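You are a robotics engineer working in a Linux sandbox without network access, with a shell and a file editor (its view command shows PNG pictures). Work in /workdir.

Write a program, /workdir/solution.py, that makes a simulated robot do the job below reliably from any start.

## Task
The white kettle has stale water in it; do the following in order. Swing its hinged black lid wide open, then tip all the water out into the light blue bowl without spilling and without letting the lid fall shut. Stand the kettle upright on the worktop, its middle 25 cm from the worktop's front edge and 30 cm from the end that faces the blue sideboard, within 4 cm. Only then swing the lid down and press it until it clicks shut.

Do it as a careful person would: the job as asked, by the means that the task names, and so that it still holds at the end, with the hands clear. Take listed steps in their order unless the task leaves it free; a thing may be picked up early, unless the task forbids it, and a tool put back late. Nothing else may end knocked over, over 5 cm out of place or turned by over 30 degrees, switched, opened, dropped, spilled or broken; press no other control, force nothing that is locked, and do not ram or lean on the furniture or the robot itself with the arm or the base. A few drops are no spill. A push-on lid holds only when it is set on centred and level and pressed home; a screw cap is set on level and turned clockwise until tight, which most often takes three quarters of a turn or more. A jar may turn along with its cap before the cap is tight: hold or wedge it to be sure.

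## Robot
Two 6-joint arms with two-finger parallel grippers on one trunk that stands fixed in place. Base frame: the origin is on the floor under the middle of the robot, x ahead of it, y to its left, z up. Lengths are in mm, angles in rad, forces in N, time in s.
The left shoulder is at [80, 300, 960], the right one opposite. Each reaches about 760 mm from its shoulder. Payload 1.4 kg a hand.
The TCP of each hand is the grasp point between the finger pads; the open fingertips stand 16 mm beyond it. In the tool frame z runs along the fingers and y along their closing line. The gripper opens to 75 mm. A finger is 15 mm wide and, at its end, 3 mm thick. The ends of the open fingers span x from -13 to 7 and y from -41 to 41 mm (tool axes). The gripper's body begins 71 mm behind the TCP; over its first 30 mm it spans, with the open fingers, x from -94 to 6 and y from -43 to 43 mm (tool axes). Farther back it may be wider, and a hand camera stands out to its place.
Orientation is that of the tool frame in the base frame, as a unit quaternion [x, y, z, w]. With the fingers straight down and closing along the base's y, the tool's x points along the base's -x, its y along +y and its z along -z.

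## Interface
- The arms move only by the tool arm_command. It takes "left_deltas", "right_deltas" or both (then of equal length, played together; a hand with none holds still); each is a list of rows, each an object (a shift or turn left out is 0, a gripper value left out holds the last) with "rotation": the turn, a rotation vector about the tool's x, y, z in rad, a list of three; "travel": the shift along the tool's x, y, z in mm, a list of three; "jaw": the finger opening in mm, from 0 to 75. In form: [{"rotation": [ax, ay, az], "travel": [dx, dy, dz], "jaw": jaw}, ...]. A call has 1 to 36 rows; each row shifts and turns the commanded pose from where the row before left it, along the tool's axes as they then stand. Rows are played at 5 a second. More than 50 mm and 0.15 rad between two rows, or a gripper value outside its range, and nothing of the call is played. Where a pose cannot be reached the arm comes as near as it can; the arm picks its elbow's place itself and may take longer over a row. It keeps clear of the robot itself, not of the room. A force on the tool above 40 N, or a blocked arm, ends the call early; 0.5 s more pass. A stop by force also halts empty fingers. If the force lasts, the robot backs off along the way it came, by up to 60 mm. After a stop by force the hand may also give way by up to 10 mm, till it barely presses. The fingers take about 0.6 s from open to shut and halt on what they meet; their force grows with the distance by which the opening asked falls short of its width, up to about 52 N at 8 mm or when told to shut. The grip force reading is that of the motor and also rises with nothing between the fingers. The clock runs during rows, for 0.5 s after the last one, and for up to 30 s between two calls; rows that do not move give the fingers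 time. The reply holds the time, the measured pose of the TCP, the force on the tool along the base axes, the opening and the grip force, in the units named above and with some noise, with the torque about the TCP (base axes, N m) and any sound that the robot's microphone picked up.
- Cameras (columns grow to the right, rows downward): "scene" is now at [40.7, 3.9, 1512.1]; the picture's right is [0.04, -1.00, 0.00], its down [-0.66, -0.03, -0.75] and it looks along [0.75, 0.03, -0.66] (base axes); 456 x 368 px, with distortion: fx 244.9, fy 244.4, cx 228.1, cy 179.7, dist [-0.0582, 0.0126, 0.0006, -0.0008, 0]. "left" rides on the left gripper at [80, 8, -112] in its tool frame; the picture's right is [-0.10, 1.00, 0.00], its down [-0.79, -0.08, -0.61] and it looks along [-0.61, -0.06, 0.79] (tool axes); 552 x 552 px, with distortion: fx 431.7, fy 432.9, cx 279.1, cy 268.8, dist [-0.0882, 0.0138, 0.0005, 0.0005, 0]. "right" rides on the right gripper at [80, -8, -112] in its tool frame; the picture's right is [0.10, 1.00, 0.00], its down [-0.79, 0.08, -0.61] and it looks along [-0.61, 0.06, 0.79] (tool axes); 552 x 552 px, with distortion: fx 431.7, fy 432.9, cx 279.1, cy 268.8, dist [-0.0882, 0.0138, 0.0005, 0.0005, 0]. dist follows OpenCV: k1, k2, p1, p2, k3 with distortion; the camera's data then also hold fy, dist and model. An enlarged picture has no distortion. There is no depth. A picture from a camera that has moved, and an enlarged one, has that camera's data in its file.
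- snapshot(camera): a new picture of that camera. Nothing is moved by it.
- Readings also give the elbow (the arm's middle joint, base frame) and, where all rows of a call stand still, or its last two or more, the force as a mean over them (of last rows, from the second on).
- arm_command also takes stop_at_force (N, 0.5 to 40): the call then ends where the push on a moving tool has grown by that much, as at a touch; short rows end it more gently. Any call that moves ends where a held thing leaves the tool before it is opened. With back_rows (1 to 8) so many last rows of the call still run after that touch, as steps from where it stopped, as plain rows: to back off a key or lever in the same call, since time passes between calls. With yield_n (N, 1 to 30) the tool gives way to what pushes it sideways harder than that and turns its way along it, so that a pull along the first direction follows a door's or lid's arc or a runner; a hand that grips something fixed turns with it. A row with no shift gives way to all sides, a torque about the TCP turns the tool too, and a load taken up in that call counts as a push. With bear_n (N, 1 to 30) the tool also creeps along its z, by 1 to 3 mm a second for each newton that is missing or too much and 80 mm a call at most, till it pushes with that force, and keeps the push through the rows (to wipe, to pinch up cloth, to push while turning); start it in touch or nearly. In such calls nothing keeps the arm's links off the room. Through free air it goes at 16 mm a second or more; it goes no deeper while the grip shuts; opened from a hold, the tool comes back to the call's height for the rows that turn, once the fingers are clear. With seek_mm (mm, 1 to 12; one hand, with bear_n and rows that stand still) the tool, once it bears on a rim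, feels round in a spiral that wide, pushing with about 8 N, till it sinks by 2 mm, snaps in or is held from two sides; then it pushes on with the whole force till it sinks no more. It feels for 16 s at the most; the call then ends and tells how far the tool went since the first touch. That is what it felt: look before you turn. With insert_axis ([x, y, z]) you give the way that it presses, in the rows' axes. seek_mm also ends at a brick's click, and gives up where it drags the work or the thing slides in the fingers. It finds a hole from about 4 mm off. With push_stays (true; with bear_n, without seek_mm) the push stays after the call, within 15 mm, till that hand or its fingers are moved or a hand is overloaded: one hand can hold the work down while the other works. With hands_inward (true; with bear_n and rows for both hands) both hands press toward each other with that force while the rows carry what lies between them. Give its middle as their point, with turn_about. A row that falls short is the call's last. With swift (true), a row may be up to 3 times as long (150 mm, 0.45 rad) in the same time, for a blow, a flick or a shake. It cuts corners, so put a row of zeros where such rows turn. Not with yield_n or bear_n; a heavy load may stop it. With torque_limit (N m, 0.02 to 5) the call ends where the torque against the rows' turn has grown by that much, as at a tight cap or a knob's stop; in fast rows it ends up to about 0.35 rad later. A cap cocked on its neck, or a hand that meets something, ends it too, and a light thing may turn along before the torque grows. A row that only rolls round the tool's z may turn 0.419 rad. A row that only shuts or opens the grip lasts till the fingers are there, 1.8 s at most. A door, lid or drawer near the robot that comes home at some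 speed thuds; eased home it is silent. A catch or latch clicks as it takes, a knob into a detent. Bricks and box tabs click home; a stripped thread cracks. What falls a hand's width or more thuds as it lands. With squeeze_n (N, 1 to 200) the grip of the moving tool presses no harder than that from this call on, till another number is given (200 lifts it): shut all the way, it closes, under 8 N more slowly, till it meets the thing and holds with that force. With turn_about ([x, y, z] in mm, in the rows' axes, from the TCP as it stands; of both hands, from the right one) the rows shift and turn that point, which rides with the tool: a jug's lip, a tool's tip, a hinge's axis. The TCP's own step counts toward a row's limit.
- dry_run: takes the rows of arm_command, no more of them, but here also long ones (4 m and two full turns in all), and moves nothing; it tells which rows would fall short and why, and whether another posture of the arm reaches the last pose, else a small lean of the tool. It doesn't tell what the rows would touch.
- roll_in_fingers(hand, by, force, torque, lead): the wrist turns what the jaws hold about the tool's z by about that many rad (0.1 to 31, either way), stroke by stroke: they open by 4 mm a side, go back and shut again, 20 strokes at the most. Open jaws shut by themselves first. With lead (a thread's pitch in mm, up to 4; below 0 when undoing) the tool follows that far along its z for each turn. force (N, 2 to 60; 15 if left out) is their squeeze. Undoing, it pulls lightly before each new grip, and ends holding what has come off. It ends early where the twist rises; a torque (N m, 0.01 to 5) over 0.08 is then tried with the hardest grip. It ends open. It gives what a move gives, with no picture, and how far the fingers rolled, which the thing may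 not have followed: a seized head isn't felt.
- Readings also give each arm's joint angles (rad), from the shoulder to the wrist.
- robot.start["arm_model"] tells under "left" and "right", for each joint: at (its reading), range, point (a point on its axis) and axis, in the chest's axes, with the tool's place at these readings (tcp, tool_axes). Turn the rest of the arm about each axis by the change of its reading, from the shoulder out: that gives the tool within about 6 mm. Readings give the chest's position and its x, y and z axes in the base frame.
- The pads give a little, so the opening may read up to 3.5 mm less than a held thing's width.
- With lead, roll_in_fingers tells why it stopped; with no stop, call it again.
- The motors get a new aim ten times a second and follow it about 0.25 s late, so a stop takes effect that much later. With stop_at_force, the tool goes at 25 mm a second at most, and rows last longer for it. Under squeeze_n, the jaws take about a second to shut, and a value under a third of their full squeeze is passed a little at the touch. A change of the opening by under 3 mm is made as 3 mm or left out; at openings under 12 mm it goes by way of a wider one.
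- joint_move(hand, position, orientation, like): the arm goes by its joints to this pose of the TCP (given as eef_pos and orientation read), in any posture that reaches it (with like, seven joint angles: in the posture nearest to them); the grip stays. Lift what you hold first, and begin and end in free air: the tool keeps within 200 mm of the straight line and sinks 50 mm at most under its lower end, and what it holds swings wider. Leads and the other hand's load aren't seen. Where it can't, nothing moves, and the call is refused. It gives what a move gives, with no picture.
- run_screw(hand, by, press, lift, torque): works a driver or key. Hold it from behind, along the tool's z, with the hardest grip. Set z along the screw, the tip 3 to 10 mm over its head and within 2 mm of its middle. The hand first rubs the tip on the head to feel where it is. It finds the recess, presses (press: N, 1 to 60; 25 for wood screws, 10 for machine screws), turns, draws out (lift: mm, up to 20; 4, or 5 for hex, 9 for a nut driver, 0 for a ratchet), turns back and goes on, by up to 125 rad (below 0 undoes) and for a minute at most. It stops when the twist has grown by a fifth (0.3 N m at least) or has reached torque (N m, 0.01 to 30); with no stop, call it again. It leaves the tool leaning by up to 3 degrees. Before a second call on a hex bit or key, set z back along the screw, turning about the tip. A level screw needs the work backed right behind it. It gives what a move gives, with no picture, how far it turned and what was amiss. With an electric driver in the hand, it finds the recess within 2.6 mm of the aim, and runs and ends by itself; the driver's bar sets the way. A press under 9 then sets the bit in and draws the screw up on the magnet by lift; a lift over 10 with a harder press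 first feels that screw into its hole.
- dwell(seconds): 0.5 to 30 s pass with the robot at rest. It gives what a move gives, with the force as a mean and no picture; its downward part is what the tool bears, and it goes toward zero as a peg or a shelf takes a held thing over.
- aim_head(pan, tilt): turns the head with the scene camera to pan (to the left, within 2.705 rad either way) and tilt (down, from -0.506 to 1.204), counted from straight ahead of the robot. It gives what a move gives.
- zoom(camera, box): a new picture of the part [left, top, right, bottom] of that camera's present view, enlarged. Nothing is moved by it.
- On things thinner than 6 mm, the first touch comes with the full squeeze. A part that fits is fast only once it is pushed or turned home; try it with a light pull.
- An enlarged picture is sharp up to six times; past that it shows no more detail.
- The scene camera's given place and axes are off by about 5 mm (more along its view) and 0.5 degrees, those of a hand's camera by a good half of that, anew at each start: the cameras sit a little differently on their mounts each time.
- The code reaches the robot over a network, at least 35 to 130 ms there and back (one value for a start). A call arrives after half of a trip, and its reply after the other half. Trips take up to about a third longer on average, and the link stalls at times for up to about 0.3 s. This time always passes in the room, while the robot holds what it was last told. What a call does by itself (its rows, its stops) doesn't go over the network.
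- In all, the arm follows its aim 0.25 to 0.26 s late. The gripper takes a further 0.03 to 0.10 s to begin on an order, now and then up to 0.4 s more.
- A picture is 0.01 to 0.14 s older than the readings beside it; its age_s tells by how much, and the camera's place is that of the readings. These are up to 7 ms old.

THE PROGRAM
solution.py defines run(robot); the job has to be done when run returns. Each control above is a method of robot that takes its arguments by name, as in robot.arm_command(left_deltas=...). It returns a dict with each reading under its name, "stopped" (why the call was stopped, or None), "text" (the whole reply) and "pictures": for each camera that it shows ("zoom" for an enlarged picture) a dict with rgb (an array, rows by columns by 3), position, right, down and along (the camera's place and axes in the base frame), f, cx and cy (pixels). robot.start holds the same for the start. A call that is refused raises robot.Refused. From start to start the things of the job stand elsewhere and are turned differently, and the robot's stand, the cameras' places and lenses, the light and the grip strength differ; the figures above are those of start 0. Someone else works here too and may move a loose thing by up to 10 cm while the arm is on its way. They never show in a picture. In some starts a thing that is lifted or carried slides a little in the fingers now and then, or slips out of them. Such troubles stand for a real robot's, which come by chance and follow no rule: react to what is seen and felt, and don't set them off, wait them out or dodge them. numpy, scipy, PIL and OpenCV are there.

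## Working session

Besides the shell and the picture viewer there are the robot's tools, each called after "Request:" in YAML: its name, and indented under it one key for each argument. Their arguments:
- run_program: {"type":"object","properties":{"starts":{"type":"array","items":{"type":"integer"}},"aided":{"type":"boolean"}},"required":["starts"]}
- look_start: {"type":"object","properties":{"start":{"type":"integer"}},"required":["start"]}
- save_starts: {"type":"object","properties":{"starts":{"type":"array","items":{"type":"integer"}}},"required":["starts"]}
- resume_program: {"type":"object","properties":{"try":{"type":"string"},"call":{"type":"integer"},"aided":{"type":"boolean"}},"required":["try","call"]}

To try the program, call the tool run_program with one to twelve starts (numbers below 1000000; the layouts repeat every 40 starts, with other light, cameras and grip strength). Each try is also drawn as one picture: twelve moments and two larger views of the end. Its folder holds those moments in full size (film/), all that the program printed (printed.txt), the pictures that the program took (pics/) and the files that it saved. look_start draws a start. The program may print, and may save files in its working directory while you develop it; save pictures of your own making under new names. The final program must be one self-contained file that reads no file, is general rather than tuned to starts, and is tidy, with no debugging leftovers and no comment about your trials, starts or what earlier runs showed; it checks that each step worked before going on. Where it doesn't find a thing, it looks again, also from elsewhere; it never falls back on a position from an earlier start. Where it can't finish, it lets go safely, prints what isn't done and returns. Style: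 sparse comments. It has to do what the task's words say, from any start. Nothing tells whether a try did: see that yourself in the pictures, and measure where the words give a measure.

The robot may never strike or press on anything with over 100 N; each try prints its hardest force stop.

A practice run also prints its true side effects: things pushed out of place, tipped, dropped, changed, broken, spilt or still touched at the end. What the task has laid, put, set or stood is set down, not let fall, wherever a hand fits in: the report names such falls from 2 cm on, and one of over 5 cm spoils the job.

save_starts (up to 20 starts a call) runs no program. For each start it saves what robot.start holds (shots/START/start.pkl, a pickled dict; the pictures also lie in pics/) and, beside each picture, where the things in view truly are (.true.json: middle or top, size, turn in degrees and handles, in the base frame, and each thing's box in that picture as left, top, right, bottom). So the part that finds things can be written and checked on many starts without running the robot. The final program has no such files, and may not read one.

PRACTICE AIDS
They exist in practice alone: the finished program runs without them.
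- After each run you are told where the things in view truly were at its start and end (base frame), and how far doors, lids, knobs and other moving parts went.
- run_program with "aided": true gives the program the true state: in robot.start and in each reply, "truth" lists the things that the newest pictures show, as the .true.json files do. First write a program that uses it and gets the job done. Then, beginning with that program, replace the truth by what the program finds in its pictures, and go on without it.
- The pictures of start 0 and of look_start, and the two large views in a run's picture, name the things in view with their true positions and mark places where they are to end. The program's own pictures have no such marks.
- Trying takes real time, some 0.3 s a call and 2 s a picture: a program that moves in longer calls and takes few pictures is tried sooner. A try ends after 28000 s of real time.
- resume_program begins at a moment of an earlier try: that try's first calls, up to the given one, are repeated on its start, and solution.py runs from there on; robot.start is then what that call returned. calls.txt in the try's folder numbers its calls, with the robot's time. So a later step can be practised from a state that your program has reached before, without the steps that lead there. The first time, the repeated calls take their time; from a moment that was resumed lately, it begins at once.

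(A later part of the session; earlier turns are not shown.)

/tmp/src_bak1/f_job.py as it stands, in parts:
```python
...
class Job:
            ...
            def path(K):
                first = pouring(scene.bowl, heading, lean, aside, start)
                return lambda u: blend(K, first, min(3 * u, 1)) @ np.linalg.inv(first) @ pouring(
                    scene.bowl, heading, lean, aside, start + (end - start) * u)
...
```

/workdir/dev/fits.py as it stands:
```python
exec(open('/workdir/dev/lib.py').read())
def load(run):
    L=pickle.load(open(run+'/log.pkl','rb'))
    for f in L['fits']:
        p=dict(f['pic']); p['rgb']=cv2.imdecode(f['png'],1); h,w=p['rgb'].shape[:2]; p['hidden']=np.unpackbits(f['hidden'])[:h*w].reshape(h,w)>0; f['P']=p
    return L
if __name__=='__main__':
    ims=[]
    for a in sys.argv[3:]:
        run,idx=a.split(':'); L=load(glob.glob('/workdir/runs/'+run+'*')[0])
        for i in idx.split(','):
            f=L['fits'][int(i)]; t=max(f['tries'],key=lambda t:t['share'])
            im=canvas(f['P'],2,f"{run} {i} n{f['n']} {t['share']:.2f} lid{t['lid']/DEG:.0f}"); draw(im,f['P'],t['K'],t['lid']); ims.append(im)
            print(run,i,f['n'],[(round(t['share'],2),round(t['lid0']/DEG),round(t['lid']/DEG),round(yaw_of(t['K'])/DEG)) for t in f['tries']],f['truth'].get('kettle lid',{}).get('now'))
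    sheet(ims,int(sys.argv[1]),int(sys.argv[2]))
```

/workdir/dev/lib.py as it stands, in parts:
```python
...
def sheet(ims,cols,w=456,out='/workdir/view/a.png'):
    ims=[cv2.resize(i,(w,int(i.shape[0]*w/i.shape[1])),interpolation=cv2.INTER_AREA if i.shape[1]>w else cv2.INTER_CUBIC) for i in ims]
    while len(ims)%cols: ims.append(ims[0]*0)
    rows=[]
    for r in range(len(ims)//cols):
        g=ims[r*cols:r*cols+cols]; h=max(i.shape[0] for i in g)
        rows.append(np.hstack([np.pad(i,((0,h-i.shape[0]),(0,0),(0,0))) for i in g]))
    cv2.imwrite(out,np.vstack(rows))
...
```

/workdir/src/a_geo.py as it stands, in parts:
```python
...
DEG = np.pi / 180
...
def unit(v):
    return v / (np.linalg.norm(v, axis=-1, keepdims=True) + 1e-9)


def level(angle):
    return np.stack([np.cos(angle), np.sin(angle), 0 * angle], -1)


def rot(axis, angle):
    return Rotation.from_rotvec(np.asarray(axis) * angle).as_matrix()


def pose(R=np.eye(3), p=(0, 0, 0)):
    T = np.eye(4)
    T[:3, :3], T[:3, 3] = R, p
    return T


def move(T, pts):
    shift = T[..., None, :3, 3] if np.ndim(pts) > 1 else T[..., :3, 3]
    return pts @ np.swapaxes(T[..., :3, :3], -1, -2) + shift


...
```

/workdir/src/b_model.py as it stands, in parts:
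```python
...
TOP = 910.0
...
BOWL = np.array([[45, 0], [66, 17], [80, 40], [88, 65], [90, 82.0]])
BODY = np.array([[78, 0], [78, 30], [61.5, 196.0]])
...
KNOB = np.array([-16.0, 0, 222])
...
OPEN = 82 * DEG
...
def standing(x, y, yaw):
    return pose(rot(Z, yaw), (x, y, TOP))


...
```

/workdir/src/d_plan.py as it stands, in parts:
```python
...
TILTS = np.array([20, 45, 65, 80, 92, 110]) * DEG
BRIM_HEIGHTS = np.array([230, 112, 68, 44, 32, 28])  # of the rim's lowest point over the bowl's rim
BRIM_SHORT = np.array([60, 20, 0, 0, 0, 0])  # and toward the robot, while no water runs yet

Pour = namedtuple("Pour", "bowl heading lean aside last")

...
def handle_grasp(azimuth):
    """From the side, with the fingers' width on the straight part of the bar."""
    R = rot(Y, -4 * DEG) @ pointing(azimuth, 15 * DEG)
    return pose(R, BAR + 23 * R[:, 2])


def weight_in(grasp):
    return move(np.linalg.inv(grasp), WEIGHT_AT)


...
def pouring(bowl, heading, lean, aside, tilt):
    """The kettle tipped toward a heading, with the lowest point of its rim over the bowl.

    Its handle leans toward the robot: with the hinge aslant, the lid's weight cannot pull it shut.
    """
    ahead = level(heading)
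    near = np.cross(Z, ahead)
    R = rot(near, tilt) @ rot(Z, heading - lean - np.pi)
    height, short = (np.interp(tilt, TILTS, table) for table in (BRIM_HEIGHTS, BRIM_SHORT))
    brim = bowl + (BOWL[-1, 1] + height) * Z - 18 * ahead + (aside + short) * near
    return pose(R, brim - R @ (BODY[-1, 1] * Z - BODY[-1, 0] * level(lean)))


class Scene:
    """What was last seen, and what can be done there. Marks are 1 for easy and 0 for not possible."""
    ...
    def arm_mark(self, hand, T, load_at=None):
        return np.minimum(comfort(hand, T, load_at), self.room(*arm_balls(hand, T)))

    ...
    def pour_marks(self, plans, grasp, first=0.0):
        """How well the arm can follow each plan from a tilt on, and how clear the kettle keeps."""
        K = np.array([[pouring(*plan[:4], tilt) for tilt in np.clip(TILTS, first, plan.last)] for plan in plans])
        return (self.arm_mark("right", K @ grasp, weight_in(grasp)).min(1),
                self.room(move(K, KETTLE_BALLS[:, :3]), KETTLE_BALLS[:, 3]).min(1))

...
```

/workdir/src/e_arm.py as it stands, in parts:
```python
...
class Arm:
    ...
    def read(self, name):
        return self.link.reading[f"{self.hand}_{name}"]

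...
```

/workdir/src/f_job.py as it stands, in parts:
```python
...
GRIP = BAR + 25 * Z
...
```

```bash
cd /workdir && ls runs/029_start0/pics | tail; python3 - <<'EOF'
exec(open('/workdir/dev/lib.py').read())
fs=sorted(glob.glob('/workdir/runs/029_start0/pics/*.png'))[-3:]
print(fs); sheet([cv2.imread(f) for f in fs],3,520)
EOF
```

```text
473_scene.json
473_scene.png
474_left.json
474_left.png
475_zoom.json
475_zoom.png
476_zoom.json
476_zoom.png
['/workdir/runs/029_start0/pics/474_left.png', '/workdir/runs/029_start0/pics/475_zoom.png', '/workdir/runs/029_start0/pics/476_zoom.png']
```

View /workdir/view/a.png

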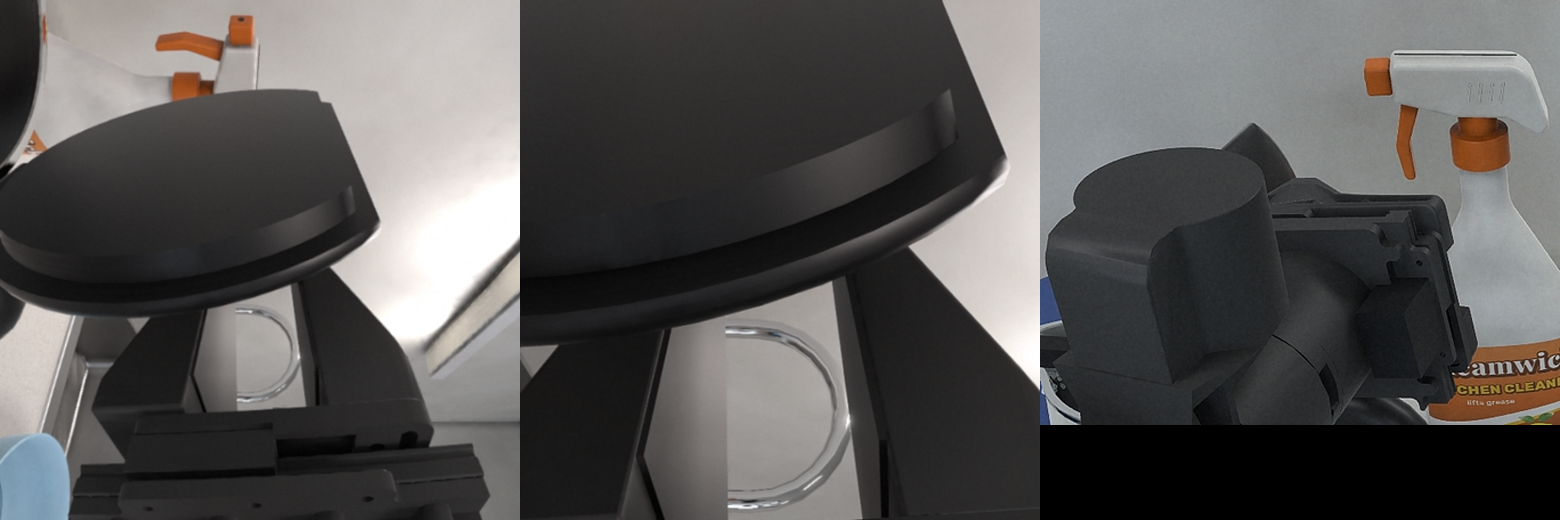

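```bash
cd /workdir && cat > /tmp/h8.py <<'EOF'
exec(open('/workdir/dev/fits.py').read().split("if __name__")[0])
A=[];B=[]
for r in sorted(glob.glob('/workdir/runs/02[158]*')):
    if not os.path.exists(r+'/log.pkl'): continue
    L=pickle.load(open(r+'/log.pkl','rb')); F=L['fits']
    for a,b in zip(F,F[1:]):
        ta,tb=(max(f['tries'],key=lambda t:t['share']) for f in (a,b))
        if ta['search']==51 and tb['search']==22:
            S=a['tries'][0]['K0']; E=tb['K'][:3,:3]@S[:3,:3].T; v=np.array(b['pic']['position'])-a['pic']['position']
            pred=v-E@v; pt=KNOB
            obs=move(tb['K'],pt)-move(ta['K'],pt); A.append(pred);B.append(obs)
            print(r[-12:],np.degrees(Rotation.from_matrix(E).as_rotvec()).round(1),pred.round(1),obs.round(1))
A=np.array(A);B=np.array(B); print((A*B).sum()/(A*A).sum(), B.std(0),(B-A).std(0),(B-A).mean(0))
EOF
python3 /tmp/h8.py
```

```text
s/025_start0 [-3.7 -0.2 -0.3] [-0.1 -0.1  1.7] [-1.2 -0.4  2.9]
s/025_start0 [ 0.1 -1.9 -2.8] [ 1.6  2.4 -1.6] [ 1.3  1.4 -1.3]
s/025_start0 [ 0.4 -2.2 -2.8] [ 2.   2.4 -1.6] [ 0.6  2.7 -1.7]
s/025_start0 [ 3.4 -0.  -0.5] [0.1 0.1 0.8] [ 0.8 -0.4  0.8]
s/025_start0 [-0.8 -2.7 -2.5] [ 0.6  2.2 -2.5] [-1.7  1.5 -2.7]
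s/025_start0 [-1.2 -1.2 -1. ] [ 0.6  0.5 -1.3] [ 1.   2.9 -2.2]
/025_start13 [ 0.2  1.3 -1.8] [1.8 1.1 1. ] [-1.  -0.   0.3]
/025_start13 [ 0.3  0.8 -0.8] [0.5 0.8 1. ] [-3.  -0.2  1.2]
/025_start13 [-2.6 -1.3 -0.4] [ 0.1  0.7 -2.4] [ 0.6 -0.  -2. ]
/025_start13 [-2.4 -0.8 -0.4] [ 0.1  0.5 -1.7] [ 0.1  1.6 -1.4]
/025_start13 [-0.5  1.4  3.6] [-2.2 -3.6  1.1] [-0.6  1.   1.1]
s/028_start0 [-3.8 -0.2 -0. ] [-0.  -0.3  1.5] [0.2 1.2 3.1]
s/028_start0 [-0.7 -2.  -2.2] [ 0.8  1.9 -2. ] [ 2.1  3.9 -0.9]
s/028_start0 [-1.  -2.  -1.9] [ 0.8  1.6 -2.1] [-0.8  4.6 -2.8]
s/028_start0 [ 3.1 -0.4 -2.5] [-0.8  1.4 -1.2] [ 2.4 -2.1  0.5]
s/028_start0 [-2.3 -1.  -1.3] [ 0.6  1.2 -2. ] [ 0.7  1.5 -0.9]
s/028_start0 [-0.7 -1.5 -1.7] [ 1.2  1.  -1.4] [ 0.7  0.6 -1.7]
s/028_start0 [-0.1 -2.4 -2.3] [ 1.9  1.8 -1.9] [ 1.2  2.5 -2.5]
/028_start13 [ 0.1  1.3 -1.4] [1.5 0.8 0.9] [-1.   1.3  0. ]
/028_start13 [ 0.3  0.8 -0.8] [0.5 1.  1.1] [-2.4 -1.7  1.7]
/028_start13 [-3.  -1.7 -0.2] [-0.3  0.9 -2.4] [ 0.7 -3.2 -2. ]
/028_start13 [-0.8  1.2  3.5] [-2.  -3.5  0.7] [-0.9  1.4  0.4]
s/028_start3 [0.6 2.9 0.4] [ 0.1 -0.3  2.3] [ 1.1 -1.7 -1.6]
s/028_start3 [1.7 2.2 1. ] [ 0.7 -1.3  1.7] [-0.8 -4.6 -0.7]
s/028_start3 [ 2.4 -0.   0.1] [-0.  -0.6  1.1] [-0.5 -2.4  3. ]
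s/028_start3 [ 4.7 -4.2  0.2] [-0.8 -1.1 -3.9] [-1.1 -3.4  2.4]
s/028_start3 [ 3.  -0.1  1.6] [ 0.3 -2.6 -0.8] [ 0.9 -2.5 -1.2]
s/028_start3 [1.8 0.6 4.5] [-1.5 -4.4  1.2] [-1.2 -3.6  2.5]
0.5354919756669311 [1.274 2.339 1.836] [1.517 2.175 1.663] [-0.345 -0.083  0.252]
```

```bash
cd /workdir && python3 - <<'EOF'
def sub(f,a,b,n=1):
    s=open(f).read(); assert s.count(a)>=1,(f,a); open(f,'w').write(s.replace(a,b) if n==0 else s.replace(a,b,n))
f='src/d_plan.py'
sub(f,'''no water runs yet
''','''no water runs yet
LEAN_SHARES = np.array([0, 0.15, 0.9, 1, 1, 0.55])
''')
sub(f,'''    ahead = level(heading)
    near = np.cross(Z, ahead)
    R = rot(near, tilt) @ rot(Z, heading - lean - np.pi)
    height, short = (np.interp(tilt, TILTS, table) for table in (BRIM_HEIGHTS, BRIM_SHORT))
    brim = bowl + (BOWL[-1, 1] + height) * Z - 18 * ahead + (aside + short) * near
    return pose(R, brim - R @ (BODY[-1, 1] * Z - BODY[-1, 0] * level(lean)))''','''    height, short, share = (np.interp(tilt, TILTS, table) for table in (BRIM_HEIGHTS, BRIM_SHORT, LEAN_SHARES))
    heading, lean = heading - (1 - share) * lean * np.cos(tilt), share * lean
    ahead = level(heading)
    near = np.cross(Z, ahead)
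    R = rot(near, tilt) @ rot(Z, heading - lean - np.pi)
    brim = bowl + (BOWL[-1, 1] + height) * Z - 18 * ahead + (aside + short) * near
    return pose(R, brim - R @ (BODY[-1, 1] * Z - BODY[-1, 0] * level(lean)))''')
sub(f,'''    Its handle leans toward the robot: with the hinge aslant, the lid's weight cannot pull it shut.''','''    At steep tilts its handle leans toward the robot: with the hinge aslant, the lid cannot fall shut.''')
EOF
cat > /tmp/t9.py <<'EOF'
exec(open('/workdir/dev/lib.py').read())
def G(b,b0=25):
    g=handle_grasp((90+b0)*DEG); a=unit(Z+0.38*g[:3,1]*np.sign(g[0,1])); S=rot(a,(b-b0)*DEG/a[2])
    return pose(S,GRIP-S@GRIP)@g
bowls=[(545,-112),(534,-206),(551,-278),(661,-86),(654,-160),(673,-303),(722,-153),(781,-139),(762,-255)]
print(' '*12,bowls)
for b in (25,15,5,-5,-15):
  g=G(b); z=g[:3,2]
  for lean in (31,26):
    row=[]
    for B in bowls:
        sc=Scene(pose(p=(430 if B[0]<680 else 480,400,TOP)),np.r_[B,TOP],standing(600,100,0),OPEN)
        plans=[Pour(sc.bowl,h*DEG,lean*DEG,a,108*DEG) for h in range(65,146,5) for a in (-12,4,20)]
        m,_=sc.pour_marks(plans,g); i=np.argmax(m); p=plans[i]
        mm=sc.arm_mark('right',np.array([pouring(*p[:4],t) for t in np.clip(TILTS,0,p.last)])@g,weight_in(g))
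        row.append(f"{m[i]:4.1f}@{p.heading/DEG:3.0f},{p.aside:3d},{np.argmin(mm)}")
    print(f'b{b:3d} p{-np.degrees(np.arcsin(z[2])):3.0f} l{lean}|',' '.join(row))
EOF
python3 /tmp/t9.py
```

```text
             [(545, -112), (534, -206), (551, -278), (661, -86), (654, -160), (673, -303), (722, -153), (781, -139), (762, -255)]
b 25 p 17 l31|  0.1@140, 20,5  0.1@135, 20,5  0.1@125, 20,5  0.1@120, 20,5  0.1@120, 20,5  0.1@105, 20,5  0.1@100, 20,5 -1.1@ 65,-12,0  0.1@ 85, 20,5
b 25 p 17 l26|  0.8@ 70, 20,5  0.6@ 65, 20,5  0.3@ 65, 20,5  0.4@ 75, 20,5  0.5@ 65, 20,5  0.3@ 65, 20,5  0.2@ 85, 20,5 -1.1@ 65,-12,1 -0.4@ 85, 20,1
b 15 p 20 l31|  0.8@140, 20,5  1.0@135, 20,5  0.9@125, 20,5  0.3@120, 20,5  0.4@120, 20,5  0.4@105, 20,5  0.1@105, 20,5 -1.1@ 70,-12,0 -0.0@ 90, 20,5
b 15 p 20 l26|  0.5@140, 20,5  0.6@130, 20,5  0.6@125, 20,0  0.2@120, 20,5  0.3@120, 20,5  0.3@105, 20,5 -0.0@100, 20,5 -1.1@ 65,-12,0 -0.1@ 85, 20,5
b  5 p 24 l31|  0.8@140,-12,4  0.6@120,-12,4  0.7@110,-12,4  0.7@125, 20,5  0.8@120, 20,5  0.8@110, 20,0  0.3@110, 20,1 -1.1@ 80,-12,0 -0.1@ 90, 20,5
b  5 p 24 l26|  1.1@140, 20,5  1.2@135, 20,0  1.2@125, 20,0  0.4@120, 20,5  0.6@120, 20,5  0.6@105, 20,5  0.1@105, 20,5 -1.1@ 80,-12,0 -0.1@ 90, 20,5
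b -5 p 27 l31| -0.1@145,-12,4 -0.4@135,-12,4 -0.4@130,-12,4  0.7@120,  4,4  0.5@115,-12,4  0.5@100,-12,4  0.3@105, 20,5 -1.1@ 85,-12,0 -0.4@ 90, 20,0
b -5 p 27 l26|  0.5@140,-12,4  0.3@130,-12,4  0.3@125,-12,4  0.6@120, 20,5  0.8@120, 20,0  0.8@105, 20,5  0.1@105, 20,5 -1.1@ 85,-12,0 -0.6@ 85, 20,5
b-15 p 30 l31| -0.9@145,-12,4 -1.2@145,-12,5 -1.1@135,-12,5  0.0@115,-12,0 -0.1@120,-12,4 -0.1@105,-12,4 -0.4@105, 20,0 -1.1@ 90,-12,0 -1.1@ 80,-12,0
b-15 p 30 l26| -0.3@145,-12,4 -0.7@135,-12,4 -0.6@125,-12,4  0.3@115,  4,0  0.3@120,  4,4  0.3@100,-12,0 -0.4@100, 20,0 -1.1@ 90,-12,0 -1.1@ 80,-12,0
```

```bash
cd /workdir && cat > /tmp/t9.py <<'EOF'
exec(open('/workdir/dev/lib.py').read())
def G(b,b0=25):
    g=handle_grasp((90+b0)*DEG); a=unit(Z-0.38*g[:3,1]*np.sign(g[0,1])); S=rot(a,(b-b0)*DEG/a[2])
    return pose(S,GRIP-S@GRIP)@g
def P(bowl,heading,lean,aside,tilt):
    ahead = level(heading); near = np.cross(Z, ahead)
    R = rot(near, tilt) @ rot(Z, heading - lean - np.pi)
    brim = bowl + (82 + np.interp(tilt,TILTS,BRIM_HEIGHTS)) * Z - 18 * ahead + aside * near
    return pose(R, brim - R @ (BODY[-1, 1] * Z - BODY[-1, 0] * level(lean)))
bowls=[(545,-112),(534,-206),(661,-86),(673,-303),(781,-139)]
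H=np.arange(30,161,5)
for B in bowls:
  sc=Scene(pose(p=(430 if B[0]<680 else 480,400,TOP)),np.r_[B,TOP],standing(600,100,0),OPEN)
  for b in (22,8,-8):
    g=G(b); z=g[:3,2]; row=[]
    for t,lean,aside in ((20,0,60),(45,0,30),(65,26,10),(80,30,10),(92,28,10),(100,24,10),(108,15,10),(108,30,10)):
        m=sc.arm_mark('right',np.array([P(sc.bowl,h*DEG,lean*DEG,aside,t*DEG) for h in H])@g,weight_in(g)); ok=H[m>0.3]
        row.append(f"{m.max():4.1f}@{H[np.argmax(m)]:3d}"+(f"[{ok.min():3d}-{ok.max():3d}]" if len(ok) else ' '*9))
    print(B,f'b{b:3d} p{-np.degrees(np.arcsin(z[2])):3.0f}|',' '.join(row))
EOF
python3 /tmp/t9.py
```

```text
(545, -112) b 22 p 15|  3.2@ 65[ 40-110]  3.1@ 65[ 40-115]  4.1@ 85[ 65-160]  3.2@130[ 65-160]  2.6@155[ 75-160]  1.6@160[ 85-160]  0.4@ 65[ 65- 65]  2.0@160[120-160]
(545, -112) b  8 p 10|  3.6@ 70[ 45-125]  3.8@ 70[ 45-130]  2.8@125[ 70-160]  1.5@115[ 80-160]  1.5@105[ 85-160]  1.9@130[ 95-160]  1.8@160[120-160]  0.8@120[110-135]
(545, -112) b -8 p  5|  4.0@ 75[ 55-135]  4.3@ 75[ 50-145]  1.1@160[110-160] -0.6@160          -0.8@105          -0.0@100           1.2@125[105-145] -0.8@ 95         
(534, -206) b 22 p 15|  3.4@ 55[ 30-105]  3.4@ 60[ 35-115]  4.3@ 80[ 55-160]  3.3@130[ 60-160]  2.8@150[ 65-160]  2.0@160[ 75-160]  0.3@ 55[ 55- 60]  1.8@145[110-160]
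(534, -206) b  8 p 10|  3.8@ 60[ 35-120]  4.0@ 60[ 35-130]  2.8@ 90[ 60-160]  1.5@ 95[ 70-160]  1.5@ 95[ 75-145]  1.8@120[ 85-150]  2.2@155[110-160]  0.8@110[100-125]
(534, -206) b -8 p  5|  4.3@ 65[ 45-135]  4.5@ 70[ 40-145]  0.6@160[115-160] -1.0@105          -0.9@ 95          -0.1@ 90           1.2@110[ 95-130] -1.0@ 85         
(661, -86) b 22 p 15|  2.2@ 60[ 35- 90]  1.7@ 65[ 45- 90]  2.7@ 80[ 60-130]  2.7@ 95[ 60-145]  1.9@120[ 70-150]  1.3@145[ 80-155]  0.2@ 75           1.5@155[120-160]
(661, -86) b  8 p 10|  2.6@ 65[ 40-105]  2.5@ 65[ 40-105]  2.8@ 90[ 60-135]  2.1@110[ 70-145]  2.0@115[ 85-150]  1.7@125[ 95-155]  1.1@150[115-160]  1.5@130[110-160]
(661, -86) b -8 p  5|  2.9@ 70[ 50-115]  3.1@ 70[ 45-115]  1.4@115[ 90-135]  0.9@135[120-140]  0.7@140[120-145]  0.9@140[ 90-145]  1.7@130[105-150]  0.1@100         
(673, -303) b 22 p 15|  2.5@ 40[ 30- 75]  2.1@ 45[ 30- 80]  3.0@ 60[ 40-115]  2.9@ 90[ 45-130]  2.0@110[ 50-140]  1.4@130[ 65-145]  0.3@ 45           1.7@135[100-150]
(673, -303) b  8 p 10|  2.9@ 45[ 30- 90]  2.8@ 45[ 30- 90]  3.0@ 80[ 45-125]  2.1@105[ 55-130]  2.0@110[ 65-135]  1.9@110[ 75-140]  1.4@135[ 95-145]  1.2@105[ 90-145]
(673, -303) b -8 p  5|  3.2@ 50[ 30-100]  3.4@ 50[ 30-100]  1.5@110[ 75-125]  0.8@125[115-130]  0.5@130[130-130]  0.6@ 85[ 75-135]  1.7@115[ 85-140] -0.2@ 75         
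(781, -139) b 22 p 15|  0.4@ 55[ 50- 60] -1.1@ 30           0.7@ 75[ 60- 85]  0.9@ 85[ 65-100]  0.5@ 90[ 80-100] -0.2@100          -1.1@ 45           0.5@115[110-120]
(781, -139) b  8 p 10|  1.0@ 55[ 45- 75]  0.5@ 60[ 50- 65]  1.3@ 75[ 55-100]  1.2@ 80[ 65-105]  1.0@ 90[ 75-110]  0.5@ 95[ 85-105] -1.1@ 65           0.7@110[105-115]
(781, -139) b -8 p  5|  1.4@ 60[ 40- 80]  1.4@ 55[ 35- 80]  1.2@ 75[ 60- 95]  1.0@ 80[ 70-100]  0.8@ 85[ 80-100]  0.5@ 90[ 85- 95] -0.5@ 95           0.5@100[ 95-100]
```

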